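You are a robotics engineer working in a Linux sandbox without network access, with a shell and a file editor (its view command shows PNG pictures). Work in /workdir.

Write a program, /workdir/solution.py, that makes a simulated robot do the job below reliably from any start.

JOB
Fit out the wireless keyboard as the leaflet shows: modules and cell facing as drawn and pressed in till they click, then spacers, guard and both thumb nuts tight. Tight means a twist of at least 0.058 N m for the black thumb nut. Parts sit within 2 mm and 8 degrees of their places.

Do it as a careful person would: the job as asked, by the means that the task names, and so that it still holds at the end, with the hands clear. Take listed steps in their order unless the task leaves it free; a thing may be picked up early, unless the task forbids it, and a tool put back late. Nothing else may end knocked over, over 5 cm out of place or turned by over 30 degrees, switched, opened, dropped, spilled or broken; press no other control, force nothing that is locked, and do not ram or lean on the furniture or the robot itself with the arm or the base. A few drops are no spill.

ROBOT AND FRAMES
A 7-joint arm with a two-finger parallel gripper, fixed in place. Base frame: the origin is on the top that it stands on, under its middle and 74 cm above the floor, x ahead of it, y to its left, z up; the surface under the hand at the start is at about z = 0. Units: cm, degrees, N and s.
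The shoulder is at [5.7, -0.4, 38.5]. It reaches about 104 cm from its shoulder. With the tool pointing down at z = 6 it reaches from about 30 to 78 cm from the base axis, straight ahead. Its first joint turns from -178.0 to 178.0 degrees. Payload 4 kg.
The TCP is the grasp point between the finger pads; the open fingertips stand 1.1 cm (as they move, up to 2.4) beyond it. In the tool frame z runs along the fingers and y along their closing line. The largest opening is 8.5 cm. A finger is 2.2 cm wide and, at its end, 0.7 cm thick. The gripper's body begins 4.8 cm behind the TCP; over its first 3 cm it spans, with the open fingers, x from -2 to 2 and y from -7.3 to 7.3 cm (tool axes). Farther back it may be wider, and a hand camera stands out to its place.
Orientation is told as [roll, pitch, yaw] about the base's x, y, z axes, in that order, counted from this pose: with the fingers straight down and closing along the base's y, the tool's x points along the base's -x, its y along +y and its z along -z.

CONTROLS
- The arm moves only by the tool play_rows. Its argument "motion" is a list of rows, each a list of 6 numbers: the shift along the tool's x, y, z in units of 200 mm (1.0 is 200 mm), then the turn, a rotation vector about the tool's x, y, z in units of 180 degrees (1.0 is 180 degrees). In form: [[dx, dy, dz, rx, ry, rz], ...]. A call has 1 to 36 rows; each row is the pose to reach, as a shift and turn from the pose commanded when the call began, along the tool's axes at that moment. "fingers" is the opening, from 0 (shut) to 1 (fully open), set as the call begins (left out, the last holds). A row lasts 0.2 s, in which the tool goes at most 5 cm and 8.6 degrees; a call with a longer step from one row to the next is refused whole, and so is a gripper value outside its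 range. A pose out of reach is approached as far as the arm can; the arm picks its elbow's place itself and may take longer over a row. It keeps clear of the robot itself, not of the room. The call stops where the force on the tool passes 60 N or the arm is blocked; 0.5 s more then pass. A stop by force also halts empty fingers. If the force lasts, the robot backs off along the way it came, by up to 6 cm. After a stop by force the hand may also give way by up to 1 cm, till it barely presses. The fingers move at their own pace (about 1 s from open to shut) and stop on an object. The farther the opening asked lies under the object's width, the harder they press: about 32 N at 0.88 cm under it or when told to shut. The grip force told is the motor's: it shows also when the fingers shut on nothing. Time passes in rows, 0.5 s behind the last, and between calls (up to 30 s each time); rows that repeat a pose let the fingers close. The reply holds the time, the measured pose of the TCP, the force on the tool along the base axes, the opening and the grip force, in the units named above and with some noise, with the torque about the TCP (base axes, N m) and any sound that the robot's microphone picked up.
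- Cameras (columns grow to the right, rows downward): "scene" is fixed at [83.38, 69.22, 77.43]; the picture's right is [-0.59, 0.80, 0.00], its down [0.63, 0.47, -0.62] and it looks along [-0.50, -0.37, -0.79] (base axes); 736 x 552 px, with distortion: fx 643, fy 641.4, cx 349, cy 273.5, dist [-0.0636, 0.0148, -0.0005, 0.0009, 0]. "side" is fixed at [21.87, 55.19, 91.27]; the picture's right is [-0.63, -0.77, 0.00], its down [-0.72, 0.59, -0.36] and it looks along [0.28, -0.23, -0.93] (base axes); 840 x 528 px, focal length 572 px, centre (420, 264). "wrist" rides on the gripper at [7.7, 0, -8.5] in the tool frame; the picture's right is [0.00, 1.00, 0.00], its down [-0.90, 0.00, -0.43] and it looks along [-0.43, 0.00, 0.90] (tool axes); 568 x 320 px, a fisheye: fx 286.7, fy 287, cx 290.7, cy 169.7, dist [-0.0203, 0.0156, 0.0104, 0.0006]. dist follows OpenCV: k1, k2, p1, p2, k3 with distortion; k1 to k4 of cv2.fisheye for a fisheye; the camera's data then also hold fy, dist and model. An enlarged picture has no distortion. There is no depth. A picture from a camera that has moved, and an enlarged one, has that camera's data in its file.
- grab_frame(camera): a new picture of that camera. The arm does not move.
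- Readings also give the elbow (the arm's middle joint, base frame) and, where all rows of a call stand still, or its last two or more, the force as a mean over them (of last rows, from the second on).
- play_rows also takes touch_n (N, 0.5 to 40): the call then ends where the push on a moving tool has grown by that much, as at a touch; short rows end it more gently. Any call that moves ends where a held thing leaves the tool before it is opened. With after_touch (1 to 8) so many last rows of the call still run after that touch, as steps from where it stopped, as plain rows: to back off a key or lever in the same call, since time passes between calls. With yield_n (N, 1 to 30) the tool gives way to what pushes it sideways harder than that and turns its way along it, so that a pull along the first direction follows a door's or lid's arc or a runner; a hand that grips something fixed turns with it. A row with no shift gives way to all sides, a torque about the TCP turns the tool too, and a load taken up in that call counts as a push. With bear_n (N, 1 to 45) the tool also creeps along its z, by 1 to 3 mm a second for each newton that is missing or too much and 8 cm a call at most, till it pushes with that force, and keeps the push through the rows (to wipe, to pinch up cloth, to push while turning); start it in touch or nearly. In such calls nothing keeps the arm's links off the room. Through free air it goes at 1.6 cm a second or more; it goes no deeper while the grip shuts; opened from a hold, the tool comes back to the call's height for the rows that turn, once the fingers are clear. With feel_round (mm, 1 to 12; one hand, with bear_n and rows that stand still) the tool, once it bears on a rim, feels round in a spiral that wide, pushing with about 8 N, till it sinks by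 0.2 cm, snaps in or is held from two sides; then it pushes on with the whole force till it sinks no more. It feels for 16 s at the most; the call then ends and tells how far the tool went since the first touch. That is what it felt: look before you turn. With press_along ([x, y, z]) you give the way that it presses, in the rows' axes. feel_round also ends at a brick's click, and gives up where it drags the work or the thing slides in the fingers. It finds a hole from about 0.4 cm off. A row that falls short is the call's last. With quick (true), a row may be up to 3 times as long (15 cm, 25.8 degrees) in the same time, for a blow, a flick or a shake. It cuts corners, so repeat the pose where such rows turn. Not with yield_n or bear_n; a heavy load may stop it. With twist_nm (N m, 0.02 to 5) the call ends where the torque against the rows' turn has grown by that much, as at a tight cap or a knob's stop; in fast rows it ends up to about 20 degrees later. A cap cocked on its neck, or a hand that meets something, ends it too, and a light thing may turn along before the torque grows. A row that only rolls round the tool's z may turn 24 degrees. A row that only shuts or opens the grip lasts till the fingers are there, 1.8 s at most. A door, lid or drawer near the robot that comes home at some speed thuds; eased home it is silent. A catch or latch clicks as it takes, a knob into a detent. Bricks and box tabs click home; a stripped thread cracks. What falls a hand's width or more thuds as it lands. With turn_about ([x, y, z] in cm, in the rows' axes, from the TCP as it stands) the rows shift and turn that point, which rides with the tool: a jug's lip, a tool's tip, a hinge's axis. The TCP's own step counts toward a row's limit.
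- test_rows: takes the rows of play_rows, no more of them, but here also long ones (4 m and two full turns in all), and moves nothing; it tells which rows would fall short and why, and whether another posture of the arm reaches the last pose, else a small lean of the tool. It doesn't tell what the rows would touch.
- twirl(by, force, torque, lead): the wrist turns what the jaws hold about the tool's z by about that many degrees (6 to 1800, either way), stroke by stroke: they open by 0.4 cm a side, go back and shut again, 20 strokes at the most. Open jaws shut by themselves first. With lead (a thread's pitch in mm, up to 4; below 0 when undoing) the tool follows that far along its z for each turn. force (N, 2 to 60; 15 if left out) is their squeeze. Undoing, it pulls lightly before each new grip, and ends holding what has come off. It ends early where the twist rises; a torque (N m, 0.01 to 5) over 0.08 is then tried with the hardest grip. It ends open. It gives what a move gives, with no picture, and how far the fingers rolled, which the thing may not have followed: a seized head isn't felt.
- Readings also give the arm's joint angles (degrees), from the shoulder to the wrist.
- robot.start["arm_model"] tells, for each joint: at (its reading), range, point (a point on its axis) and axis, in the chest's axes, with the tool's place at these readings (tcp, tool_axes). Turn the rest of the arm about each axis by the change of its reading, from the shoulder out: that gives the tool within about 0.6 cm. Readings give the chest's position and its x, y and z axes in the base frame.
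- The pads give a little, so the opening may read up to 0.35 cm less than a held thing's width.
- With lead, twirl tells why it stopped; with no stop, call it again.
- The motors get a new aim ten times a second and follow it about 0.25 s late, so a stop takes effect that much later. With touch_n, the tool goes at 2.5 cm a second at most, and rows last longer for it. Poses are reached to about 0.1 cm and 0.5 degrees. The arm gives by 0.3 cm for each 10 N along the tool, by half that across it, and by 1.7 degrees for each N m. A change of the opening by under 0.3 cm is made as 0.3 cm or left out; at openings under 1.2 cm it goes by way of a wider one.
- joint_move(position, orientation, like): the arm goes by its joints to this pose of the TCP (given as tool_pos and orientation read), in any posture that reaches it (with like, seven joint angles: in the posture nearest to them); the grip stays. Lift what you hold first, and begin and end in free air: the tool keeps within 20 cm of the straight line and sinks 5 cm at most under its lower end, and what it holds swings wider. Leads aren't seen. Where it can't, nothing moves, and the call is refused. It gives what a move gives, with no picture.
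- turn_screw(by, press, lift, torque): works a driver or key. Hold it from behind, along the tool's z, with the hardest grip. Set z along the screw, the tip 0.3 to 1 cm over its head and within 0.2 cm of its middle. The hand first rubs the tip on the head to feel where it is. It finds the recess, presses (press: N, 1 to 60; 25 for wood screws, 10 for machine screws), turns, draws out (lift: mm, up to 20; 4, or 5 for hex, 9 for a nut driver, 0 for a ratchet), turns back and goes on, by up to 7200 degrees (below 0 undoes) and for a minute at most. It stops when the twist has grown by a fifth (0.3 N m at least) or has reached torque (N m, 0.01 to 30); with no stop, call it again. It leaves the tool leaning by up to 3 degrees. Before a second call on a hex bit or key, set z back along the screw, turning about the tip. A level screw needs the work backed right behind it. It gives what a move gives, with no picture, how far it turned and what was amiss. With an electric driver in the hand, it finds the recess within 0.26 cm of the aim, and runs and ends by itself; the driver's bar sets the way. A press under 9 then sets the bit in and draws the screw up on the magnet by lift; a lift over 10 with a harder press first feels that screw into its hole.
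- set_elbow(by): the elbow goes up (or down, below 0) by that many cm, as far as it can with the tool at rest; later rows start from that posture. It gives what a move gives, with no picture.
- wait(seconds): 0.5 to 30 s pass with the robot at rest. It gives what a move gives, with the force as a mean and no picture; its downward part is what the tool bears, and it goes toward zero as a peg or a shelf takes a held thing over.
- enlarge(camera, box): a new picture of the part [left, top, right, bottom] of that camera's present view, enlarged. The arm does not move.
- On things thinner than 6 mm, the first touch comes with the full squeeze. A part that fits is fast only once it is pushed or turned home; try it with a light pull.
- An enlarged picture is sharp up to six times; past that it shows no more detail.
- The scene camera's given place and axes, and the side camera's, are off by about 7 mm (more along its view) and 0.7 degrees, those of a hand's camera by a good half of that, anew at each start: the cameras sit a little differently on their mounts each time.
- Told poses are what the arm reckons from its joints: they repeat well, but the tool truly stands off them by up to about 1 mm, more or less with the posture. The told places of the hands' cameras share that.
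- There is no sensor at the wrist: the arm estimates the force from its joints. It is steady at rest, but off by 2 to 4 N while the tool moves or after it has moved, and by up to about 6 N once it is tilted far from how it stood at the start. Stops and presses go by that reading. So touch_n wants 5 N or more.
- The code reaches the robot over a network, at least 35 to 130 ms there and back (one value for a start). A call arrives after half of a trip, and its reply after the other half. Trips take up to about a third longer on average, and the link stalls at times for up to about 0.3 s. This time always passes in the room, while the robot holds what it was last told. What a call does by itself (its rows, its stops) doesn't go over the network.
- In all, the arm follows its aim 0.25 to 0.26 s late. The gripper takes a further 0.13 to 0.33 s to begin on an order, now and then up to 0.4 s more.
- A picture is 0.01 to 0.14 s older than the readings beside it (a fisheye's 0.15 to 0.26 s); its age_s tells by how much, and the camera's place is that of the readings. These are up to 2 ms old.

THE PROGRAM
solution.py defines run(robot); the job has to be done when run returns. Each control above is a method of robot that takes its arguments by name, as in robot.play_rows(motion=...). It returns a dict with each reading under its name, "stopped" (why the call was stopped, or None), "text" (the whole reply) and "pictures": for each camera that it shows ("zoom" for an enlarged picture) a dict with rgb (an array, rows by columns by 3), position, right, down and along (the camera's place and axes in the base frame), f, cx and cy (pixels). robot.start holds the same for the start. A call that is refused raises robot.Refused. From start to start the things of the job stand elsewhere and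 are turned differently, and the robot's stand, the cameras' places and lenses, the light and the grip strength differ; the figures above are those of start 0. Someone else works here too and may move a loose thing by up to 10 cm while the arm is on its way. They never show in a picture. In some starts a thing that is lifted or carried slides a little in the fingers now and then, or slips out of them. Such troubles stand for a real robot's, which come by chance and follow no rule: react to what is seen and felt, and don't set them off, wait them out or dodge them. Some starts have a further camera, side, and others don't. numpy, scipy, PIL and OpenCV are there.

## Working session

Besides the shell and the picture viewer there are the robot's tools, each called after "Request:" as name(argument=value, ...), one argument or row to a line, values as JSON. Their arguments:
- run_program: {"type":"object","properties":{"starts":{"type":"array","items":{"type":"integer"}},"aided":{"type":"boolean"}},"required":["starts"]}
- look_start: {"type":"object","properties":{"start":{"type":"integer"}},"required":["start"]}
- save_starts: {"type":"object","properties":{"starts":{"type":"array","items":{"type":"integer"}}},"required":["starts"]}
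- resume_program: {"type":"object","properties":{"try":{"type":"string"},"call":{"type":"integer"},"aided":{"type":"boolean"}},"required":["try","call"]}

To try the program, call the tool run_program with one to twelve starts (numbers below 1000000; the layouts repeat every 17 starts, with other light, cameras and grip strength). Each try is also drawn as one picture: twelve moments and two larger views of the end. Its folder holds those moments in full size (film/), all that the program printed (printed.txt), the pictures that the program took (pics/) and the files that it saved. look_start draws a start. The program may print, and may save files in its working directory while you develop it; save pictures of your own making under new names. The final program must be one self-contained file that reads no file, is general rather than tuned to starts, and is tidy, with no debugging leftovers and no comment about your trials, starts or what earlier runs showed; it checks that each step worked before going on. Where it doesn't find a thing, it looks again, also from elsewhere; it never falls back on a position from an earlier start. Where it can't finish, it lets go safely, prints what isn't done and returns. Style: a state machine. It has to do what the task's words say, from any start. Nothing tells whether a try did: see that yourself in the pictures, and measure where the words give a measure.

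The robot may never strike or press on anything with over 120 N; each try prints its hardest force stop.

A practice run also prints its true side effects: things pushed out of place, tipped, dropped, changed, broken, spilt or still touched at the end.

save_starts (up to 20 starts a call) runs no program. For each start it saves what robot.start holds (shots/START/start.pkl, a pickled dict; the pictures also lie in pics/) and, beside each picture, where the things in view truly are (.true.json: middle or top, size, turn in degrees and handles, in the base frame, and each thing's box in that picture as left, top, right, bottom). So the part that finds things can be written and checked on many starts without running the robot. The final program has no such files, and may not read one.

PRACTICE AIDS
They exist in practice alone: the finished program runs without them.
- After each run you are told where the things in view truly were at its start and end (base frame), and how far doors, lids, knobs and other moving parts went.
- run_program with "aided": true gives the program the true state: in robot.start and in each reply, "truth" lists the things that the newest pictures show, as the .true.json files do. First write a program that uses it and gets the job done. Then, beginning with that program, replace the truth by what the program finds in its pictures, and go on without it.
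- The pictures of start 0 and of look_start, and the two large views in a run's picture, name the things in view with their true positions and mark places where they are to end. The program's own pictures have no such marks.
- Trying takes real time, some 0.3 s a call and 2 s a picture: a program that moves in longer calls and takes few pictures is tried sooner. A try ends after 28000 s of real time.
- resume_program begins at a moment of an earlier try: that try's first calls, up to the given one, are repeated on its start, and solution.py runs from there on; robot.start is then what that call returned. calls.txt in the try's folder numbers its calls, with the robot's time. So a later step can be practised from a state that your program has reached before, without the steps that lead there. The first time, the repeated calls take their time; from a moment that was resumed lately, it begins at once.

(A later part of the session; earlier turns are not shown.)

```bash
cd /workdir; cat src/s3_arm.py src/s5_eyes.py
```

```text
# ---------------------------------------------------------------- the arm

HOME = np.diag([-1.0, 1.0, -1.0])
FULL_OPENING = 8.5
PAD_WIDTH, PAD_THICKNESS, PAD_LENGTH = 2.2, 0.72, 3.75


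def tip_depth(opening):
    """How far the fingertips stand beyond the TCP."""
    return np.sqrt(5.71 ** 2 - (opening / 2 - 0.53) ** 2) - 3.285


def finger_boxes(opening):
    """The pads, their backs and the links, as spans along the tool's axes."""
    tip, y = tip_depth(opening), opening / 2
    one = [(span(PAD_WIDTH / 2), (y, y + PAD_THICKNESS), (tip - PAD_LENGTH, tip)),
           (span(0.75), (y + PAD_THICKNESS, y + 1.35), (tip - PAD_LENGTH, tip - 0.55)),
           (span(1.9), (y, y + 1.6), (tip - 7.0, tip - PAD_LENGTH)),
           (span(1.4), (y + 1.6, y + 3.4), (tip - 7.0, tip - PAD_LENGTH))]
    return one + [(x, (-b, -a), z) for x, (a, b), z in one]


HAND_BODY = np.vstack([skin(span(2.0), span(7.5), (-9.6, -4.7), 1.5), rod(3.9, np.arange(-27, -9, 2.0), 12),
                       skin((-5.5, -3.0), span(2.2), (-12.4, -8.2), 1.5), skin((6.3, 9.8), span(1.5), (-11.7, -8.1), 1.2),
                       skin((3.3, 7.8), span(5.0), (-17.2, -13.8), 2.0), rod(5.5, (-29, -32, -35), 12)])


@functools.lru_cache(None)
def finger_points(opening):
    return np.vstack([skin(*spans, 0.3 if k % 4 < 2 else 1.0) for k, spans in enumerate(finger_boxes(opening))])


class Kinematics:
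    def __init__(self, start):
        model, chest = start["arm_model"], pose(start["chest position"], np.array(start["chest axes"]).T)
        self.at, (self.low, self.high) = np.array(model["at"]), np.array(model["range"]).T
        self.points, self.axes = carry(chest, model["point"]), unit(np.array(model["axis"]) @ chest[:3, :3].T)
        self.tool = chest @ pose(model["tcp"], np.array(model["tool_axes"]).T)
        self.wrist = carry(inverse(self.tool), self.points[5])
        self.shoulder = self.points[1]
        self.upper, self.fore = norm(self.points[3] - self.points[1]), norm(self.points[5] - self.points[3])

    def forward(self, q):
        """The tool's pose, and a point on each joint's axis with its direction."""
        T, points, axes = np.eye(4), [], []
        for point, axis, change in zip(self.points, self.axes, q - self.at):
            points.append(T[:3, :3] @ point + T[:3, 3])
            axes.append(T[:3, :3] @ axis)
            R = turn(axis * change)
            T = T @ pose(point - R @ point, R)
        return T @ self.tool, np.array(points), np.array(axes)

    def stretch(self, T):
        """The share of the arm's length that this pose takes up."""
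        return norm(carry(T, self.wrist) - self.shoulder) / (self.upper + self.fore)

    def postures(self, T, swings=(0, 20, -20, 45, -45)):
        """Joint angles for the pose, with the elbow up or swung aside by the third joint."""
        wrist = carry(T, self.wrist)
        out = wrist - self.shoulder
        cosine = (out @ out - self.upper ** 2 - self.fore ** 2) / (2 * self.upper * self.fore)
        if not -0.8 < cosine < 0.95:
            return
        bend = np.degrees(np.arccos(cosine))
        lean = angle(out, Z) - heading([self.upper + self.fore * cosine, self.fore * np.sqrt(1 - cosine ** 2)])
        for swing in swings:
            q = np.array([heading(out), lean, swing, bend, 0, 0, 0])
            for _ in range(12):
                straight, points, axes = self.forward(q)
                if norm(wrist - points[5]) < 0.1:
                    break
                J = np.radians(np.cross(axes, points[5] - points))[[0, 1, 3]].T
                q[[0, 1, 3]] += np.clip(np.linalg.lstsq(J, wrist - points[5], rcond=None)[0], -25, 25)
            else:
                continue
            frame = np.array([np.cross(axes[5], axes[4]), axes[5], axes[4]])
            M = frame @ T[:3, :3] @ straight[:3, :3].T @ frame.T
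            first, middle = heading(M[:2, 2]), angle(M[:, 2], Z)
            last = heading((turn(-Y * middle) @ turn(-Z * first) @ M)[:, 0])
            for ends in ([first, middle, last], [first + 180, -middle, last + 180]):
                angles = wrap(np.r_[q[:4], ends])
                if self.slack(angles) > 3:
                    yield angles

    def nearest(self, T, q):
        """The joint angles for the pose that lie nearest to q, or None."""
        for _ in range(40):
            S, points, axes = self.forward(q)
            error = gap(S, T)
            if norm(error[:3]) < 0.1 and norm(error[3:]) < 0.3:
                return q
            J = np.hstack([np.radians(np.cross(axes, S[:3, 3] - points)), axes]).T
            freedom = np.clip(np.minimum(q - self.low, self.high - q) / 20, 0.05, 1) * J
            step = freedom.T @ np.linalg.solve(freedom @ J.T + 1e-3 * np.eye(6), error)
            q = np.clip(q + step * min(1, 8 / np.abs(step).max()), self.low + 1, self.high - 1)
        return None

    def slack(self, q):
        return np.minimum(q - self.low, self.high - q).min()

    def links(self, q):
        """The tool's pose, and points along the middle of the upper arm, the forearm and the wrist."""
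        T, points, _ = self.forward(q)
        chain = points[[1, 3, 5, 6]]
        return T, np.vstack([np.linspace(a, b, 8) for a, b in zip(chain, chain[1:])])


class Arm:
    """The robot's controls in terms of poses, with its newest readings."""

    def __init__(self, robot):
        self.robot, self.clicks, self.still = robot, 0, True
        self.note(robot.start)

    def note(self, reply):
        self.reply = reply
        self.pose = pose(reply["tool_pos"], Rotation.from_euler("xyz", reply["orientation"], degrees=True).as_matrix() @ HOME)
        self.joints, self.opening, self.stopped = np.array(reply["joint angles"]), reply["opening"], reply["stopped"]
        self.clicks += any(line.startswith("heard") and ("snap" in line or "click" in line) for line in reply["text"].split("\n"))

    def call(self, control, **arguments):
        try:
            self.note(getattr(self.robot, control)(**arguments))
        except self.robot.Refused as refusal:
            raise Refusal(f"{control} was refused: {refusal}")
        self.still = control == "wait"
        if "heard" in self.reply["text"]: print("   ", [l for l in self.reply["text"].split("\n") if "heard" in l])  #dbg

    def motion(self, poses):
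        """The rows that lead through the poses; their turns count on past a half turn."""
        rows, spin = [], np.zeros(3)
        for T in poses:
            step = gap(np.eye(4), inverse(self.pose) @ T)
            spin = min((step[3:], step[3:] - 360 * unit(step[3:])), key=lambda option: norm(option - spin))
            rows.append(np.r_[step[:3] / 20, spin / 180].tolist())
        return rows

    def reaches(self, poses):
        """Whether the arm could go through the poses from its present posture."""
        try:
            reply = self.robot.test_rows(motion=self.motion(poses))
            if reply.get("would fall short") or not hasattr(self, "shown"): self.shown = note("test", len(poses), reply["text"][:150])  #dbg
            return not reply.get("would fall short")
        except self.robot.Refused:
            return False

    def play(self, poses, **options):
        self.call("play_rows", motion=self.motion(poses), **options)

    def line(self, T, pace):
        """Poses on the straight way to T, at most pace apart."""
        step = gap(self.pose, T)
        count = int(np.clip(np.ceil(max(norm(step[:3]) / pace, norm(step[3:]) / 5)), 1, 35))
        return [nudged(self.pose, step[:3] * share, step[3:] * share) for share in np.arange(1, count + 1) / count] + [T]

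    def trace(self, poses):
        for first in range(0, len(poses), 24):
            self.play(poses[first:first + 24])
            if self.stopped:
                raise Setback(self.stopped)
        if norm(gap(self.pose, poses[-1]) * [1, 1, 1, 0.2, 0.2, 0.2]) > 0.8:
            raise Setback("the hand did not arrive")

    def glide(self, T, pace=1.0):
        self.trace(self.line(T, pace))

    def settle(self, T):
        """Small moves that take up what is left between the hand and the pose."""
        for _ in range(3):
            step = gap(self.pose, T)
            if norm(step[:3]) > 0.06 or norm(step[3:]) > 0.6:
                self.glide(T, 0.3)

    def feel(self, rise, pace, force=6.5):
        """Moves down, or up, and tells whether something was met on the way."""
        self.play(self.line(nudged(self.pose, Z * rise), pace), touch_n=force)
        return bool(self.stopped)

    def bear(self, force, **options):
        self.play([self.pose] * 4, bear_n=force, **options)

    def swing(self, T, q):
        """Goes to the pose by the joints; tells whether the robot took the order."""
        orientation = Rotation.from_matrix(T[:3, :3] @ HOME).as_euler("xyz", degrees=True)
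        try:
            self.call("joint_move", position=T[:3, 3].tolist(), orientation=orientation.tolist(), like=q.tolist())
        except Refusal as refusal:  #dbg
            print("   ", str(refusal)[:300])  #dbg
            return False  #dbg
        except Refusal:
            return False
        if self.stopped or norm(gap(self.pose, T)[:3]) > 1:
            raise Setback(self.stopped or "the hand did not arrive")
        return True

    def fingers(self, opening):
        self.play([self.pose] * 3, fingers=float(np.clip(opening / FULL_OPENING, 0, 1)))

    def rest(self):
        if not self.still:
            self.call("wait", seconds=0.5)

# ---------------------------------------------------------------- looking

class Eyes:
    """Aims the cameras, and learns how they truly sit on their mounts."""

    def __init__(self, arm, pilot, room):
        self.arm, self.pilot, self.room = arm, pilot, room
        self.lenses = arm.robot.start["pictures"]
        self.corrections = {camera: np.eye(4) for camera in self.lenses}
        self.white = np.ones(3)
        self.mount = inverse(arm.pose) @ View(self.lenses["wrist"], np.eye(4)).told

    def enlarge(self, camera, corners):
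        try:
            picture = self.arm.robot.enlarge(camera=camera, box=[int(round(c)) for c in corners])["pictures"]["zoom"]
        except self.arm.robot.Refused as refusal:
            raise Setback(f"no picture: {refusal}")
        return View(picture, self.corrections[camera], self.white)

    def overview(self, camera="scene"):
        return self.enlarge(camera, (0, 0, *self.lenses[camera]["rgb"].shape[1::-1]))

    def snap(self, point, radius):
        """A picture from the hand of what lies within radius of the point."""
        self.arm.rest()
        lens = self.lenses["wrist"]
        size = np.array(lens["rgb"].shape[1::-1])
        local = carry(inverse(self.arm.pose @ self.mount @ self.corrections["wrist"]), point)
        middle = unit(local[:2]) * np.radians(angle(local, Z)) * lens["f"] + [lens["cx"], lens["cy"]]
        half = np.clip(lens["f"] * np.arctan(radius / norm(local)), 47, size.min() / 2)
        middle = np.clip(middle, half, size - half)
        view = self.enlarge("wrist", np.r_[middle - half, middle + half])
        view.told = self.arm.pose @ self.mount
        view.pose = view.told @ self.corrections["wrist"]
        fingers = Shape([("black", box(*spans)) for spans in finger_boxes(self.arm.opening)], 10)
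        view.masks = [(fingers, self.arm.pose)]
        return view

    def stance(self, point, R, distance, up=0.0, aside=0.0):
        """The hand's pose from which the point appears that many degrees off the picture's middle."""
        sight = self.mount[:3, :3] @ turn([up, aside, 0]) @ Z
        return pose(point - R @ (self.mount[:3, 3] + sight * distance), R)

    def vantage(self, point, radius, distance, slope, unlike, apart):
        """The handiest pose, with its posture, that shows the point from a side unlike that of the views given."""
        hand, options, best = self.pilot.hand(), [], []
        offsets = list(itertools.product((4, 15), (0, -18, 18))) if radius < 0.3 * distance else [(4, 0)]
        for azimuth, pitch, (up, aside) in itertools.product(range(0, 360, 20), (-15, 0, 15, 30, 50), offsets):
            T = self.stance(point, hand_axes(azimuth, pitch), distance, up, aside)
            back = carry(T, self.mount[:3, 3]) - point
            if slope[0] <= angle(back, Z) <= slope[1] and 0.38 < self.pilot.kinematics.stretch(T) < 0.98 \
                    and all(abs(wrap(heading(back) - heading(view.eye - point))) >= apart for view in unlike):
                step = gap(self.arm.pose, T)
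                options.append((norm(step[3:]) + 2 * norm(step[:3]) + abs(pitch), T, point + back))
        for _, T, eye in sorted(options, key=lambda option: option[0]):
            if len(best) < 6 and self.room.in_sight(eye, point[None]) and self.room.clearance(carry(T, hand)) > 2:
                q = self.pilot.posture(T, self.arm.joints)
                if q is not None:
                    best.append((np.abs(q - self.arm.joints).max() + abs(q[2]), T, q))
        return min(best, key=lambda option: option[0])[1:] if best else None

    def look(self, point, radius, distance=19.0):
        """Pictures of what lies round the point from two sides, as far as the arm can get there."""
        views = []
        for slope, apart, farther in [((26, 46), 65, 1), ((26, 46), 65, 1), ((15, 55), 35, 1), ((10, 60), 25, 1.4)]:
            place = len(views) < 2 and self.vantage(point, radius, distance * farther, slope, views, apart)
            if place:
                self.pilot.travel(*place)
                views.append(self.snap(point, radius))
        return views

    def find_board(self, camera):
        """The kit's rough pose, from the green of the board round the keyboard."""
        view, step = self.overview(camera), 0.5
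        ground = pixel_grid((-30, -100), (125, 125), step)
        red, green, blue = np.moveaxis(view.image + 8, 2, 0)
        pixels = view.project(np.dstack([ground, np.full(ground.shape[:2], BOARD_TOP)])).astype(np.float32)
        greenness = np.where((green > 1.2 * red) & (green > 1.02 * blue), 1, -1).astype(np.float32)
        seen = cv2.remap(greenness, pixels[..., 0], pixels[..., 1], cv2.INTER_LINEAR)
        patch, best = pixel_grid((-36, -36), (36.1, 36.1), step), (-np.inf, None)
        for yaw in range(0, 360, 2):
            x, y = np.moveaxis(patch @ turn(Z * yaw)[:2, :2], 2, 0)
            x = np.abs(x)
            expected = 2.0 * ((x < 29) & (np.abs(y) < 11.5)) - ((x < 32) & (np.abs(y) < 14.5))
            expected[(x < 11) & (y > -11.5) & (y < 2.8)] = -1
            expected[(x < 11) & (y > 5) & (y < 12)] = 0
            _, score, _, at = cv2.minMaxLoc(cv2.matchTemplate(seen, np.float32(expected / np.abs(expected).sum()), cv2.TM_CCORR))
            if score > best[0]:
                best = score, pose([*(ground[at[1], at[0]] + 36), 0], turn(Z * yaw))
        if best[0] < 0.45:
            raise Setback(f"the {camera} camera does not show the kit board")
        return best[1]

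    def find_leaflet(self, kit):
        T = self.stance(carry(kit, [0, 19, 5]), hand_axes(heading(kit[:3, 0]) - 90, -22), 45)
        self.pilot.travel(T)
        views = [self.snap(carry(kit, [0, 19, 5]), 40)]
        fit = max((Fit(LEAFLET, guess, views, (6, 4, 3, 2), (1, 1, 0.02, 0.02, 0.02, 2))
                   for guess in sweep_level(LEAFLET, kit @ pose([0, 17, 0]), views, (15, 6), range(-15, 16))), key=lambda fit: fit.support)
        if fit.support < 0.5:
            raise Setback("the leaflet was not made out")
        return fit.pose

    def calibrate(self, kit):
        """Views the keyboard from several sides; that gives both its pose and the hand camera's true mount."""
        yaw, sightings = heading(kit[:3, 0]), []
        stances = [(-90, 0, 30)] + [(azimuth, pitch, 21) for azimuth, pitch in
                                    ((-90, -22), (-30, 0), (30, 0), (90, 0), (150, 0), (180, -20), (-150, 0), (-90, 45))]
        while stances:
            middle = carry(kit, [0, ROW, DECK])
            poses = [self.stance(middle, hand_axes(yaw + azimuth, pitch), distance, 6) for azimuth, pitch, distance in stances]
            postures = [self.pilot.posture(T, self.arm.joints) for T in poses]
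            k = int(np.argmin([np.inf if q is None else abs(q - self.arm.joints).max() for q in postures])) if sightings else 0
            stances.pop(k)
            if postures[k] is None or self.room.clearance(carry(poses[k], self.pilot.hand())) < 2:
                continue
            self.pilot.travel(poses[k], postures[k])
            view = self.snap(middle, 8.5 if sightings else 15)
            rough, alike = slide_onto(KEYBOARD, kit, view, 2 if sightings else 7)
            fit = Fit(KEYBOARD, rough, [view], (10, 8, 6, 4, 3, 2), (1, 1, 1, 2, 2, 4))
            if alike > 0.4 and fit.support > 0.4:
                kit = kit if sightings else level(fit.pose, 0)
                sightings.append((view, fit))
        if len(sightings) < 5:
            raise Setback("the keyboard was not made out from enough sides")
        kit, views = self.solve_mount(sightings, kit), [view for view, _ in sightings]
        for reaches in ((10, 8, 6, 4, 3, 2), (5, 3, 2)):
            for view in views:
                view.pose = view.told @ self.corrections["wrist"]
            fits = [Fit(KEYBOARD, kit, [view], reaches, (0.3, 0.3, 0.3, 1, 1, 1)) for view in views]
            best = max(fit.support for fit in fits)
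            kit = self.solve_mount([(view, fit) for view, fit in zip(views, fits) if fit.support > 0.85 * best], kit)
        deck = carry(kit, box(np.linspace(-8, 8, 33), (-3.9, -3.6, 1.6), [DECK]))
        colours = np.vstack([view.sample(view.project(deck)[None])[0] for view in views])
        self.white = self.white * np.median(colours / colours[:, 1:2], axis=0)
        return kit

    def solve_mount(self, sightings, kit):
        play = np.diag(np.square([0.03, 0.03, 0.03, 0.06, 0.06, 0.06]))
        weights = [np.linalg.cholesky(np.linalg.inv(np.linalg.inv(fit.certainty) + play)).T for _, fit in sightings]

        def unpack(x):
            return pose(x[:3], turn(x[3:6])), nudged(kit, x[6:9], Z * x[9])

        def errors(x):
            correction, true_kit = unpack(x)
            return np.concatenate([W @ gap(view.told @ correction @ inverse(view.pose) @ fit.pose, true_kit)
                                   for W, (view, fit) in zip(weights, sightings)] + [x[:6] / 0.5, [unpack(x)[1][2, 3] / 0.1]])

        solved = least_squares(errors, np.zeros(10), loss="soft_l1")
        self.corrections["wrist"], kit = unpack(solved.x)
        return kit
```

```bash
cd /workdir; cat src/s4_plan.py
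```

```text
# ---------------------------------------------------------------- moving about

class Room:
    """What stands where, for keeping clear of it."""

    def __init__(self):
        self.things = {"stand": (STAND, np.eye(4))}

    def distances(self, points, skip=(), within=8.0):
        """How far each point is from the nearest thing, up to within."""
        least = np.full(len(points), within)
        for name, (shape, T) in self.things.items():
            if name not in skip:
                local = carry(inverse(T), points)
                near = ((local > shape.low - within) & (local < shape.high + within)).all(1)
                if near.any():
                    least[near] = np.minimum(least[near], shape.distance(local[near]))
        return least

    def clearance(self, points, skip=(), within=8.0):
        return min(points[:, 2].min(), self.distances(points, skip, within).min())

    def floor(self, spots, names):
        """The height of the table, or of the top of one of these things, at each spot."""
        eye = np.r_[spots.mean(0), 3000]
        rays = unit(np.c_[spots, np.zeros(len(spots))] - eye)
        depths = [shape.cast(carry(inverse(T), eye), rays @ T[:3, :3])[1] for name, (shape, T) in self.things.items() if name in names]
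        return np.maximum(0, eye[2] + np.min(depths, 0) * rays[:, 2])

    def paints_met(self, eye, rays):
        paints, nearest = np.full(len(rays), "", "U8"), np.full(len(rays), np.inf)
        for shape, T in self.things.values():
            solid, depth = shape.cast(carry(inverse(T), eye), rays @ T[:3, :3])
            paints, nearest = np.where(depth < nearest, shape.paints[solid], paints), np.minimum(depth, nearest)
        return paints

    def in_sight(self, eye, points):
        """Whether neither the leaflet nor the robot's stand hides the points."""
        rays = unit(points - eye)
        return all((shape.cast(carry(inverse(T), eye), rays @ T[:3, :3])[1] > norm(points - eye) - 1).all()
                   for name, (shape, T) in self.things.items() if name in ("leaflet", "stand"))


class Pilot:
    """Takes the hand from one free pose to another."""

    def __init__(self, arm, kinematics, room):
        self.arm, self.kinematics, self.room = arm, kinematics, room
        self.load, self.hub = np.zeros((0, 3)), None

    def hand(self):
        fingers = [skin(*spans, 1.5) for spans in finger_boxes(self.arm.opening)]
        return np.vstack([HAND_BODY, self.load] + fingers)

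    def posture(self, T, near=None):
        """The best joint angles for the pose that keep the arm off the room, or None."""
        def cost(q):
            travel = 0 if near is None else 0.15 * np.abs(q - near).max()
            return abs(q[2]) + 0.5 * abs(q[4]) + 2 * max(0, 25 - abs(q[5])) + 2 * max(0, 20 - self.kinematics.slack(q)) + travel

        for q in sorted(self.kinematics.postures(T), key=cost):
            if self.kinematics.slack(q) > 6 and self.room.clearance(self.kinematics.links(q)[1], ("stand",)) > 6:
                return q
        return None

    def approach(self, T, height, near=None):
        """Joint angles for the pose that much above T, such that the hand can go straight down to T; or None."""
        low = self.posture(T, near)
        high = None if low is None else self.kinematics.nearest(nudged(T, Z * height), low)
        return high if high is not None and np.abs(high - low).max() < 25 and self.kinematics.slack(high) > 6 else None

    def margins(self, q, hand):
        """How far the hand and the arm's links are from the room in this posture."""
        T, links = self.kinematics.links(q)
        return np.array([self.room.clearance(carry(T, hand), within=3.0), self.room.clearance(links, ("stand",))])

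    def passable(self, a, b, hand, margins):
        """Whether the joints may run evenly from a to b."""
        shares = np.linspace(0, 1, int(np.abs(b - a)[:6].max() / 2 + abs(b - a)[6] / 8) + 3)[1:]
        return all((self.margins(a + (b - a) * share, hand) >= margins).all() for share in np.r_[shares[::4], shares])

    def legs(self, a, b):
        """The stops on the even run from a to b, so close together that the tool never swings out far between them."""
        places = np.array([self.kinematics.forward(q)[0][:3, 3] for q in np.linspace(a, b, 9)])
        if places[:, 2].min() > places[[0, -1], 2].min() - 4 and norm(places - np.linspace(places[0], places[-1], 9)).max() < 18:
            return [b]
        return self.legs(a, (a + b) / 2) + self.legs((a + b) / 2, b)

    def raised(self, q, height):
        """As a list, the posture that much higher, drawn in toward the shoulder if need be."""
        T = self.kinematics.forward(q)[0]
        inward = unit((self.kinematics.shoulder - T[:3, 3]) * [1, 1, 0])
        options = (self.kinematics.nearest(nudged(T, Z * height + inward * pull), q) for pull in (0, 3, 7) if height)
        return list(itertools.islice((option for option in options if option is not None), 1))

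    def routes(self, a, b):
        """Lists of postures by which to get from a to b, the plainest first."""
        yield []
        ends = [([], [])]
        for height in (4, 9, 16, 24):
            leave, arrive = self.raised(a, height), self.raised(b, height)
            ends.append((leave, arrive))
            yield from (arrive, leave, leave + arrive)
        dice = np.random.default_rng(0)
        for k in range(200 if self.hub is not None else 0):
            middle = self.hub + dice.normal(size=7) * min(k / 3, 20)
            wrist = slice(6 if k % 2 == 0 else 4, 7)
            middle[wrist] = (a + (b - a) * dice.uniform())[wrist]
            if self.kinematics.slack(middle) > 3:
                yield ends[dice.integers(5)][0] + [middle] + ends[dice.integers(5)][1]

    def travel(self, T, q=None):
        q = self.posture(T, self.arm.joints) if q is None else q
        if q is None:
            raise Setback("a pose is out of reach")
        hand = self.hand()
        least = np.minimum(self.margins(self.arm.joints, hand), self.margins(q, hand))
        margins = np.minimum([2.0, 5.5], least - [0.1 + 0.25 * abs(least[0]), 0.5])
        for route in self.routes(self.arm.joints, q):
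            runs = list(zip([self.arm.joints] + route, route + [q]))
            if all(self.passable(a, b, hand, margins) for a, b in runs):
                stops = [stop for a, b in runs for stop in self.legs(a, b)][:-1]
                if all(self.arm.swing(self.kinematics.forward(stop)[0], stop) for stop in stops) and self.arm.swing(T, q):
                    return
        raise Setback("there is no free way to a pose")

    def gates(self, a, b):
        """The points beside the keyboard by which to go from a to b, so that nothing is carried over the keys."""
        kit = self.room.things["keyboard"][1]
        sides = [np.sign(x) * (abs(x) > 11.5) for x in carry(inverse(kit), [a, b])[:, 0]]
        return [carry(kit, [14 * side, ROW + 1.5, 0]) for side in sides if side and sides[0] != sides[1]]

    def follows(self, path):
        """Whether the arm gets through the poses from its present posture, with its links clear of the room."""
        def clearance(q):
            return self.room.clearance(self.kinematics.links(q)[1], ("stand",))

        q, margin = self.arm.joints, min(6.0, clearance(self.arm.joints) - 0.3)
        for T in path:
            q = self.kinematics.nearest(T, q)
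            if q is None or clearance(q) < margin:
                return False
        return self.arm.reaches(path[:-2:len(path) // 33 + 1] + path[-2:])

    def way(self, T, depth):
        """Poses along which a held part can be carried to T, from where it can go down by depth; or None."""
        here, hand = self.arm.pose, self.hand()
        margin = min(1.5, 0.7 * min(self.room.clearance(carry(end, hand)) for end in (here, T)))
        tilt = turn_of(righting(T[2, :3], here[2, :3]))
        yaw = turn_of(T[:3, :3] @ turn(-tilt) @ here[:3, :3].T)[2]
        points = self.gates(here[:3, 3], T[:3, 3]) + [T[:3, 3]]
        swivel = wrap(heading(T[:3, 3] - self.kinematics.shoulder) - heading(here[:3, 3] - self.kinematics.shoulder))
        sense = np.sign(self.kinematics.forward(self.arm.joints)[2][6, 2])
        for spin in sorted((yaw, yaw - 360 * np.sign(yaw)), key=lambda spin: max(150, abs(self.arm.joints[6] + sense * (spin - swivel)))):
            tests = 0
            for lift, rise_first, slow_turn in itertools.product((0, 1.5, 4, 8, 14), (0, 1), (0, 1)):
                top = max(here[2, 3], T[2, 3]) + lift
                stops = [here[:3, 3]] + [np.r_[point[:2], top] for point in [here[:3, 3]] * rise_first + points] + [T[:3, 3]]
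                shares = np.r_[np.zeros(1 + rise_first), np.linspace(1 / len(points) if slow_turn else 1, 1, len(points)), 1]
                path = []
                for a, b, before, after in zip(stops, stops[1:], shares, shares[1:]):
                    count = int(np.ceil(max(norm(b - a) / 2, (after - before) * (abs(spin) + norm(tilt)) / 7)))
                    path += [pose(point, turn(Z * spin * share) @ here[:3, :3] @ turn(tilt * share)) for point, share in
                             zip(np.linspace(a, b, count + 1)[1:], np.linspace(before, after, count + 1)[1:])]
                if tests < 3 and all(self.room.clearance(carry(S, hand), within=2.0) > margin for S in path):
                    tests += 1
                    if self.follows(path + [T, nudged(T, -Z * depth)]):
                        return path + [T]
        return None


# ---------------------------------------------------------------- choosing grips

Pinch = collections.namedtuple("Pinch", "axes width line seats")
Grasp = collections.namedtuple("Grasp", "grip width opening posture work cost")
HOVER = 3.5
LEAN_BACK, LEAN_FORWARD = 61, 46


def pinches(kind):
    """The ways to close on a part: axes with y along the closing line, and the line on the part that the pads meet."""
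    if kind in SOCKETS:
        half_x, half_y = SHAPES[kind].solids[0].max(0)[:2]
        return [Pinch(turn(Z * 90), 2 * half_x, np.linspace(-X, X, 40) * half_y, True),
                Pinch(np.eye(3), 2 * half_y, np.linspace(-X, X, 40) * half_x, False)]
    if kind == "cell":
        return [Pinch(turn(Y * roll) @ turn(Z * 90), 1.4, np.linspace(-X, X, 40) * 2.4, True) for roll in range(0, 360, 10)] \
            + [Pinch(turn(Y * roll), 4.96, np.linspace(-X, X, 10) * 0.25, False) for roll in (0, 180)]
    if kind == "guard":
        return [Pinch(turn(X * roll), 5.4, np.linspace(-X, X, 100) * 9.7, True) for roll in (0, 180)]
    width, ends = (1.2, (-1.0, 1.0)) if kind == "spacer" else (1.6, (-0.28, 0.34))
    return [Pinch(turn(Z * spin), width, np.linspace(*ends, 20)[:, None] * Z, True) for spin in range(0, 180, 15)]


def layings(kind, closing):
    """The ways to lay a part down from a grip: its direction that then points up, and how much work is left."""
    if kind == "cell":
        tilts, up = dict.fromkeys(range(0, 360, 30 if abs(closing[1]) < 0.5 else 180), 1), np.cross(closing, Y + 1e-3 * X)
    else:
        tilts, up = dict(spacer={0: 1, 180: 1, 90: 4, -90: 4}, nut={0: 1, 90: 4, -90: 4, 180: 7},
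                         guard={0: 1, 180: 1}).get(kind, {0: 1, 180: 6}), Z - closing * closing[2]
    if kind in SOCKETS and abs(closing[0]) > 0.7:
        # Stood on one end and leaning toward its pins, a module drops onto them.
        tilts.update({side * tilt: 1.3 + tilt / 60 for tilt in range(31, 78, 5) for side in (-1, 1)})
    return [(turn(closing * tilt) @ unit(up), work) for tilt, work in tilts.items()]


def strain(R, up):
    """The cost of the hand's lean, steep where its body or its camera nears the table; infinite beyond that."""
    share = angle(R[:, 2], -up) / (LEAN_BACK if R[:, 0] @ up > 0 else LEAN_FORWARD)
    return 0.3 * share ** 2 + 0.2 * share ** 8 if share < 1.1 else np.inf


def likes(kind, any_spin=False):
    """The turns that leave a part as it was."""
    if kind == "cell":
        return [turn(Y * roll) for roll in range(360)]
    spins, flips = dict(spacer=(3 if any_spin else 60, 180), nut=(3 if any_spin else 15, 360), guard=(180, 180)).get(kind, (360, 360))
    return [turn(Z * spin) @ turn(X * flip) for spin in range(0, 360, spins) for flip in range(0, 360, flips)]


def squared(kind, T):
    """For a round part, the same pose with its x axis level."""
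    if kind not in ("cell", "spacer", "nut"):
        return T
    axis = Y if kind == "cell" else Z
    across = np.cross(T[:3, :3] @ axis, Z)
    return T if norm(across) < 0.08 else pose(T[:3, 3], righting(T[:3, 0], across * (np.sign(across @ T[:3, 0]) or 1)) @ T[:3, :3])


def at_rest(kind, T, work):
    """Where a part that is let go in the pose T comes to lie, on a floor at the height 0."""
    corners = carry(T, SHAPES[kind].corners)
    pivot = corners[corners[:, 2] < corners[:, 2].min() + 0.05].mean(0)
    R = righting(T[:3, 2]) if kind in SOCKETS and work < 3 else np.eye(3)
    T = pose(pivot - R @ pivot, R) @ T
    return nudged(T, -Z * carry(T, SHAPES[kind].corners)[:, 2].min())


class Planner:
    """Chooses how to take a part: so that it can go straight to its seat, or else be laid down better."""

    def __init__(self, pilot, room):
        self.pilot, self.room = pilot, room

    def options(self, kind, T, pinch, R, floor):
        """For one attitude R of the hand to the part: (cost, where the fingertips stand, the work then left)."""
        world = T[:3, :3] @ R
        tips = box(np.arange(-2.6, 2.61, 0.2), [0], np.arange(-1.7, 1.61, 0.05))
        line = pinch.line @ pinch.axes.T @ R
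        inside = np.minimum(PAD_WIDTH / 2 - np.abs(line[:, 0] - tips[:, :1]), tips[:, 2:] - line[:, 2])
        met = inside > 0.04
        bite, length = inside.max(1), met.mean(1) * norm(line[-1] - line[0])
        off_centre = norm(met @ line / np.maximum(met.sum(1), 1)[:, None])
        cost = 3 * np.exp(-np.maximum(bite, 0) / 0.08) + 0.1 / (length + 0.02) + 0.12 * off_centre + 0.04 * norm(tips) \
            + strain(world, Z) + 0.8 * abs(world[2, 1])

        def lowest(points, up):
            return points @ up - PAD_WIDTH / 2 * abs(up[0]) - (pinch.width / 2 + 0.5 + PAD_THICKNESS) * abs(up[1])

        cost[T[2, 3] + lowest(tips, world[2]) < floor + 0.07] = np.inf
        found = []
        if pinch.seats and (pinch.axes[:, 2] @ R[:, 2] < -0.999 or kind == "spacer" and R[2, 2] > 0.999):
            offsets, depths = SEATING_GRIPS[kind]
            found += [(0.3 * abs(x - offsets[0]) + 0.5 * abs(z - depths[0]) + 0.6 * norm(world[2, :2]), np.array([x, 0, z]), 0)
                      for x in offsets for z in depths if T[2, 3] + lowest(np.array([x, 0, z]), world[2]) > floor + 0.07]
        for up, work in layings(kind, R[:, 1]):
            if strain(R, up) < 0.51:
                fall = np.maximum(0, (SHAPES[kind].corners @ up).min() + 0.08 - lowest(tips, up @ R))
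                total = np.where(fall < 0.6, cost + work + 1.5 * fall + 1.3 * strain(R, up), np.inf).reshape(27, -1)
                best = total.argmin(1) + np.arange(27) * total.shape[1]
                found += [(total.flat[k], tips[k], work) for k in np.r_[best, best - 6] if total.flat[k] < work + 4]
        return found

    def attitudes(self, kind, T):
        """The pinches, with the hand's axes in the part's frame, for which the hand stands clear above the table."""
        for pinch in pinches(kind):
            closing, up = pinch.axes[:, 1], T[2, :3]
            axes = pinch.axes if pinch.seats or abs(closing @ up) > 0.2 else righting(closing, closing - up * (closing @ up)) @ pinch.axes
            for side, lean in itertools.product((0, 180), range(-180, 180, 5)):
                R = axes @ turn(Y * lean) @ hand_axes(side)
                if strain(R, up) < np.inf and abs(R[:, 1] @ up) < 0.6:
                    yield pinch, R

    def choose(self, name, kind, T, shunned=(), margin=0.08):
        """The cheapest grasp that the room and the arm allow; those like the shunned grips cost more."""
        true, T = T, squared(kind, T)
        found, attitudes = [], list(self.attitudes(kind, T))
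        floor = self.room.floor(T[None, :2, 3], ("board",))[0]
        for k, (pinch, R) in enumerate(attitudes):
            world = T[:3, :3] @ R
            penalty = sum(0.6 for old in shunned if norm(turn_of(world @ old[:3, :3].T)) < 20)
            penalty += norm(turn_of(world @ self.pilot.arm.pose[:3, :3].T)) / 4000
            found += [(cost + penalty, k, tips, work) for cost, tips, work in self.options(kind, T, pinch, R, floor)]
        best, postures = None, {}
        for cost, k, tips, work in sorted(found, key=lambda option: option[0]):
            if best and cost >= best.cost:
                break
            if postures.get(k, True) is None:
                continue
            width, R = attitudes[k][0].width, attitudes[k][1]
            grip = pose(R @ (tips - Z * tip_depth(width)), R)
            body = self.room.clearance(carry(T @ grip, HAND_BODY), (name,), 2.0)
            if body < -1.0:
                postures[k] = None
            for play, extra in ((1.1, 0), (0.6, 0.15)) * int(body > 0.9):
                fingers = carry(T @ grip, finger_points(round(width + play, 2)))
                free = self.room.distances(fingers, (name, "board"), 0.6).min()
                total = cost + extra + 1.2 * (0.6 - free) ** 2
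                if (not best or total < best.cost) and free > margin and self.room.clearance(fingers, (name,), 0.6) > min(margin, 0.04) \
                        and self.room.clearance(fingers + Z * HOVER / 2, (name,), 0.6) > margin:
                    if k not in postures:
                        postures[k] = self.pilot.approach(T @ grip, HOVER, self.pilot.arm.joints)
                    if postures[k] is not None:
                        best = Grasp(inverse(true) @ T @ grip, width, width + play, postures[k], work, total)
        return best

    def seatings(self, step, seat, held, width):
        """The held part's poses on its seat that leave room for the hand to set it down, the handiest first."""
        name, kind, ways = step.name, step.kind, []
        for like in likes(kind) if kind != "nut" or norm(held[:2, 3]) < 0.15 else ():
            T = seat @ pose(R=like) @ inverse(held)
            lean = angle(T[:3, 2], -Z)
            if lean < (4 if kind == "nut" else 8):
                ways.append((lean + norm(gap(self.pilot.arm.pose, T)[3:]) / 200, T))
        fingers = finger_points(round(width + 0.7, 2))
        return [T @ held for _, T in sorted(ways, key=lambda way: way[0]) if self.room.clearance(carry(T, HAND_BODY), (name,), 2.0) > 0.9
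                and self.room.clearance(carry(T, fingers) + Z * step.landing, (name,), 0.6) > 0]

    def free_spots(self, name, need):
        """Places on the board with that much room round them, near the hand and within easy reach."""
        local = box(np.arange(-27, 27.1, 0.5), np.arange(-8, 9.1, 0.5), [BOARD_TOP + 0.5])
        spots = carry(self.room.things["board"][1], local)
        free = np.minimum(self.room.distances(spots, ("board", name), 5.0), (BOARD.high[:2] - np.abs(local[:, :2])).min(1))
        out = norm((spots - self.pilot.kinematics.shoulder)[:, :2])
        merit = np.minimum(free, need) - 0.02 * norm(spots - self.pilot.arm.pose[:3, 3]) - 0.2 * np.maximum(0, np.abs(out - 49) - 16)
        return spots[distinct(spots[:, None] / 13, merit, 10)] - Z * 0.5

    def settings(self, name, kind, held, width):
        """The ways to set the held part on a free place: the work then left, the hand's pose, and where the part comes to lie."""
        hand, corners, fingers = self.pilot.arm.pose, carry(held, SHAPES[kind].corners), finger_points(round(width + 0.7, 2))
        ways = []
        for up, work in layings(kind, held[1, :3]):
            up = held[:3, :3] @ up
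            fall = max(0.05, (corners @ up).min() + 0.08 - (fingers @ up).min())
            cost = work + 1.5 * fall + 0.5 * strain(np.eye(3), up)
            if cost < np.inf and fall < 0.9:
                ways.append((cost, work, pose(Z * (fall - (corners @ up).min()), righting(up))))
        for _, work, tilted in sorted(ways, key=lambda way: way[0]):
            rest = at_rest(kind, tilted @ held, work)
            for spot in self.free_spots(name, SHAPES[kind].radius + (1.0 if work == 1 else 2.0)):
                frames = [pose(spot, turn(Z * azimuth)) @ pose(-rest[:3, 3] * [1, 1, 0]) for azimuth in range(0, 360, 30)]
                for frame in sorted(frames, key=lambda frame: norm(gap(hand, frame @ tilted)[3:])):
                    T = frame @ tilted
                    if self.room.clearance(carry(T, HAND_BODY), (name,), 2.0) > 0.9 \
                            and self.room.distances(carry(T, np.vstack([fingers, corners])), ("board", name), 1.0).min() > 0.5:
                        if self.pilot.posture(T) is not None:
                            yield work, T, frame @ rest

    def laying(self, name, kind, held, width):
        """A setting after which the part is easily taken again: the way to above it, the hand's pose, and the part's."""
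        settings = self.settings(name, kind, held, width)
        for _ in range(8):
            rated = []
            for work, T, rest in itertools.islice(settings, 12):
                after = self.choose(name, kind, rest)
                rated.append((after.cost if after else 20, T, rest))
                if rated[-1][0] < 0.4:
                    break
            for cost, T, rest in sorted(rated, key=lambda entry: entry[0])[:4]:
                way = cost < (0.8 if work < 3 else work) and self.pilot.way(nudged(T, Z * HOVER), HOVER)
                if way:
                    note(f"lay work {work:.1f} then {cost:.2f} lean {angle(T[:3, 2], -Z):.0f}", carry(inverse(self.room.things["board"][1]), rest[:3, 3]), len(rated))  #dbg
                    return way, T, rest
        for _, T, rest in itertools.islice(self.settings(name, kind, held, width), 0, 400, 5):
            way = self.pilot.way(nudged(T, Z * HOVER), HOVER)
            if way:
                return way, T, rest
        raise Setback("there is no free place to lay the part down")
```

```bash
cd /workdir; sed -n 1,250p src/s6_job.py
```

```text
# ---------------------------------------------------------------- finding the parts

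class Finder:
    """Looks for loose parts and enters them in the room."""
    AREAS = [(-22, 0), (22, 0), (0, 0), (-22, -20), (22, -20), (-36, 14), (36, 14), (0, -22), (-44, -6), (44, -6)]

    def __init__(self, eyes, room):
        self.eyes, self.room = eyes, room

    def ground(self, spot):
        return np.median(self.room.floor(ring(0.6, 0, 9, spot[:2])[:, :2], ("board", "fixtures", "keyboard", "guard")))

    def taken(self, spot, within):
        return any(norm(T[:3, 3] - spot) < within for name, (_, T) in self.room.things.items() if name in PART_NAMES)

    def examine(self, step, spot):
        """Looks closely at a spot; tells whether the part lies there."""
        views, fits = self.eyes.look(spot, 4.2), []
        if len(views) < 2:
            return False
        seeds = [point for _, point in blobs(step.kind, views, self.room, spot, 4) if norm(point - spot) < 3][:1] or [spot]
        for seed in seeds:
            fits.append(recognise(step.kind, views, seed, self.ground(seed)))
            if len(seeds) < 3 and norm(fits[-1].pose[:2, 3] - seed[:2]) > 0.6:
                seeds.append(fits[-1].pose[:3, 3])
        fit = max(fits, key=lambda fit: fit.credit * (not self.taken(fit.pose[:3, 3], 0.9)))
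        note(f"examine {step.name}: credit {fit.credit:.2f} support {fit.support:.2f} tilt {angle(fit.pose[:3, 2], Z):.0f} yaw {heading(fit.pose[:3, 0]):.0f}", fit.pose[:3, 3], len(fits))  #dbg
        if fit.credit < 0.55 or self.taken(fit.pose[:3, 3], 0.9):
            return False
        corners = carry(fit.pose, SHAPES[step.kind].corners)
        sunk = (self.room.floor(corners[:, :2], ("board",)) - corners[:, 2]).max()
        self.room.things[step.name] = SHAPES[step.kind], nudged(fit.pose, Z * sunk * (0 < sunk < 0.25))
        return True

    def search(self, steps, middle, radius, tries=4):
        """Surveys an area, then examines the likeliest spots for each part; tells whether all were found."""
        views = self.eyes.look(middle, radius, 2 * radius)
        for step in steps if views else ():
            spots = [spot for _, spot in blobs(step.kind, views, self.room, middle, radius) if not self.taken(spot, 1.2)]
            any(self.examine(step, spot) for spot in spots[:tries])
        return all(step.name in self.room.things for step in steps)

    def find(self, step, last_seen):
        """Looks where the part was last seen, then round there, then all over the work place."""
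        kit = self.room.things["board"][1]
        if step.kind == "guard":
            return self.find_guard(kit @ pose([0, 8.5, 0]) if last_seen is None else level(last_seen, 0))
        if last_seen is not None:
            spot = np.r_[last_seen[:2, 3], self.ground(last_seen[:3, 3]) + 0.7]
            if self.examine(step, spot) or self.search([step], spot, 13, 3):
                return True
        areas = sorted(self.AREAS, key=lambda area: np.hypot(area[0] - 8 * step.side, area[1]))
        return any(self.search([step], carry(kit, [*area, BOARD_TOP]), 19) for area in areas)

    def find_guard(self, near):
        shape, kit = SHAPES["guard"], self.room.things["board"][1]
        anywhere = range(-90, 90, 3), (1.85, 1.15, 0.15, 3.2, 4.3, 5.2)
        for start, reach, (turns, heights) in [(near, 1.5, (range(-4, 5, 2), (1.85,))), (near, 11, anywhere)] \
                + [(kit @ pose([x, 0, 0]), 14, anywhere) for x in (0, -22, 22)]:
            views = self.eyes.look(start[:3, 3] + Z * 2, 11 + reach, 24 + 1.5 * reach)
            fits = [Fit(shape, guess, views, (8, 6, 4, 3, 2), (1, 1, 0.5, 3, 3, 2)) for height in heights if views
                    for guess in sweep_level(shape, nudged(start, Z * height), views, (reach, reach), turns)]
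            best = max(fits, key=lambda fit: fit.support, default=None)
            if best and reach > 2 and best.support > 0.4:
                views = self.eyes.look(best.pose[:3, 3], 12.5, 26)
                best = views and Fit(shape, best.pose, views, (8, 6, 4, 3, 2), (1, 1, 0.5, 3, 3, 2))
            if best: note(f"guard support {best.support:.2f}", gap(kit, best.pose))  #dbg
            if best and best.support > 0.6:
                flat = angle(best.pose[:3, 2], Z) < 2
                self.room.things["guard"] = shape, level(best.pose, best.pose[2, 3]) if flat else best.pose
                return True
        return False


# ---------------------------------------------------------------- the job

# A step's seat is the part's final pose in the kit's frame. Coming down, the part first meets the keyboard at the height
# entry above its seat, and it comes to rest at the height landing, from where it has to be pressed or screwed home.
Step = collections.namedtuple("Step", "name kind seat entry landing side")
STEPS = [Step(f"{paint} module", paint, pose([x, ROW, SOCKET_TOP + 0.33]), 0.55, 0.43, -1) for paint, (x, *_) in SOCKETS.items()] \
    + [Step("cell", "cell", pose([HOLDER, ROW, DECK + 0.86]), 1.25, 0.49, -1)] \
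    + [Step(f"{side} spacer", "spacer", pose([x, ROW, DECK + 1.0], turn(Z * 30)), 2.89, 0, 1) for side, x in zip(SIDES, STUDS)] \
    + [Step("guard", "guard", pose([0, ROW, DECK + 2.15]), 0.89, 0, 0)] \
    + [Step(f"{side} thumb nut", "nut", pose([x, ROW, DECK + 3.18]), 0.59, 0.42, 1) for side, x in zip(SIDES, STUDS)]
PART_NAMES = [step.name for step in STEPS]
CLICKING = (*SOCKETS, "cell")
PITCH_MM, TIGHT_NM = 0.7, 0.1
MOST_SETBACKS, MOST_PICKS = 10, 14


class Job:
    """The state machine. Each state is a method that returns the next one; a Setback leads to recover."""

    def __init__(self, robot):
        self.arm, self.room = Arm(robot), Room()
        self.pilot = Pilot(self.arm, Kinematics(robot.start), self.room)
        self.eyes = Eyes(self.arm, self.pilot, self.room)
        self.planner, self.finder = Planner(self.pilot, self.room), Finder(self.eyes, self.room)
        self.cameras = itertools.cycle([camera for camera in ("scene", "side") if camera in self.eyes.lenses])
        self.todo, self.kit, self.ready = list(STEPS), None, False
        self.held, self.width, self.last_seen, self.placed = None, 0, None, None
        self.setbacks, self.picks, self.shunned, self.clicks, self.presses = 0, 0, [], 0, 0

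    def run(self):
        state = self.find_kit
        state = getattr(self, "first", state)  #dbg
        while state:
            keep(self, state)  #dbg
            try:
                state = state()
            except Setback as setback:
                print(f"{state.__name__}: {setback}")
                self.setbacks += 1
                state = self.recover if self.setbacks <= MOST_SETBACKS else self.finish

    @property
    def step(self):
        return self.todo[0]

    @property
    def shape(self):
        return SHAPES[self.step.kind]

    @property
    def seat(self):
        return self.room.things["keyboard"][1] @ self.step.seat

    @property
    def clicked(self):
        return self.arm.clicks > self.clicks

    # -------- getting to know the place

    def find_kit(self):
        self.furnish(self.eyes.find_board(next(self.cameras)))
        self.room.things["leaflet"] = LEAFLET_ZONE, self.kit
        self.arm.glide(nudged(self.arm.pose, Z * max(0, 37 - self.arm.pose[2, 3])), 3)
        above = self.kit @ pose([0, -4, 36], hand_axes(-90))
        self.pilot.hub = self.pilot.posture(nudged(above, -8 * Z))
        self.pilot.travel(above)
        return self.calibrate

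    def furnish(self, kit):
        self.kit = kit
        self.room.things.update(board=(BOARD, kit), fixtures=(FIXTURES, kit), keyboard=(KEYBOARD, kit))

    def calibrate(self):
        self.furnish(self.eyes.calibrate(self.kit))
        self.room.things["leaflet"] = LEAFLET, self.eyes.find_leaflet(self.kit)
        self.ready, self.setbacks = True, 0
        note("kit", self.kit[:3, 3], heading(self.kit[:3, 0]))  #dbg
        return self.survey

    def survey(self):
        self.finder.find(next(step for step in STEPS if step.kind == "guard"), None)
        for side in (1, -1):
            self.finder.search([step for step in STEPS if step.side == side], carry(self.kit, [22 * side, 0, BOARD_TOP]), 19)
        return self.begin_step

    def begin_step(self):
        if not self.todo:
            return self.finish
        self.setbacks, self.picks, self.shunned, self.last_seen = 0, 0, [], None
        self.clicks, self.presses = self.arm.clicks, 0
        return self.pick if self.step.name in self.room.things else self.locate

    def locate(self):
        """Finds the part anew, and goes on with whatever it still needs."""
        name, kind = self.step.name, self.step.kind
        self.room.things.pop(name, None)
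        if not self.finder.find(self.step, self.last_seen):
            self.setbacks += 3
            raise Setback(f"the {name} was not found")
        self.last_seen = self.room.things[name][1]
        aside, above, tilt = self.misfit(self.last_seen)
        if aside > 0.3 or tilt > 12 or not -0.3 < above < self.step.entry + 0.15:
            return self.pick
        self.placed = self.seat_like(self.last_seen)
        if kind == "nut":
            return self.take_nut
        if kind in CLICKING and self.presses < (2 if above < 0.3 or self.clicked else aside < 0.2):
            return self.press_home
        return self.end_step if above < 0.15 or self.clicked else self.pick

    # -------- handling a part

    def pick(self):
        name, kind = self.step.name, self.step.kind
        self.last_seen = T = self.room.things[name][1]
        self.picks, self.clicks, self.presses = self.picks + 1, self.arm.clicks, 0
        if self.picks > MOST_PICKS:
            return self.finish
        grasp = self.planner.choose(name, kind, T, self.shunned) or self.planner.choose(name, kind, T, self.shunned, -0.1)
        if grasp is None:
            raise Setback(f"there is no room to grip the {name}")
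        note(f"grasp width {grasp.width:.1f} open {grasp.opening:.1f} lean {angle((T @ grasp.grip)[:3, 2], -Z):.0f} work {grasp.work:.1f} cost {grasp.cost:.2f}")  #dbg
        self.arm.fingers(grasp.opening)
        self.pilot.travel(nudged(T @ grasp.grip, Z * HOVER), grasp.posture)
        fit = Fit(self.shape, T, [self.snap(T)], (14, 10, 6, 4, 3, 2), (0.15, 0.15, 0.02, 0.3, 0.3, 2))
        note(f"hover support {fit.support:.2f}", gap(T, fit.pose))  #dbg
        if fit.support < 0.4 or norm(gap(T, fit.pose)[:3]) > 0.3:
            raise Setback(f"the {name} is not where it was")
        T = fit.pose
        self.shunned.append(T @ grasp.grip)
        self.reach_down(T @ grasp.grip, grasp)
        self.arm.fingers(0)
        note("shut", self.arm.opening, self.arm.reply["grasp_force"])  #dbg
        if abs(self.arm.opening - grasp.width) > 0.3:
            self.arm.fingers(grasp.opening)
            raise Setback(f"the fingers did not close on the {name} as planned")
        del self.room.things[name]
        self.hold(inverse(self.arm.pose) @ T, grasp.width)
        self.arm.glide(nudged(self.arm.pose, Z * HOVER), 0.7)
        if not self.measure_held():
            raise Setback(f"the {name} was not made out between the fingers")
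        self.shunned.pop()
        return self.lay_down if grasp.work else self.bring

    def reach_down(self, T, grasp):
        """Lowers the open fingers round the part; where they must come close to the floor, they feel for it."""
        self.arm.settle(nudged(T, Z * HOVER))
        if self.arm.feel(0.15 - HOVER, 0.25) and self.arm.pose[2, 3] > T[2, 3] + 0.3:
            raise Setback("the fingers met something on the way down")
        shut, spread = (carry(T, finger_points(round(opening, 2))) for opening in (grasp.width, grasp.opening))
        spare = (shut[:, 2] - self.room.floor(shut[:, :2], ("board",))).min()
        growth = spread[:, 2].min() - shut[:, 2].min()
        if spare < 0.2 and self.arm.feel(-(spare + growth + 0.5), 0.08):
            note(f"floor felt; spare {spare:.2f} growth {growth:.2f} change {self.arm.pose[2, 3] - T[2, 3] + growth + spare:.2f}")  #dbg
            self.arm.glide(nudged(self.arm.pose, Z * (growth + 0.03)), 0.2)
        else:
            self.arm.glide(T, 0.2)
            self.arm.settle(T)

    def hold(self, held, width):
        self.held, self.width = held, width
        self.pilot.load = np.zeros((0, 3)) if held is None else carry(held, self.shape.corners)

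    def snap(self, T):
        return self.eyes.snap(T[:3, 3], 20 if self.step.kind == "guard" else self.shape.radius + 1.0)

    def feel_held(self):
        if self.arm.opening < self.width - 0.35:
            raise Setback(f"the {self.step.name} has left the fingers")

    def measure_held(self):
        """Looks where the part is between the fingers; tells whether it was made out."""
        self.arm.rest()
        self.feel_held()
```

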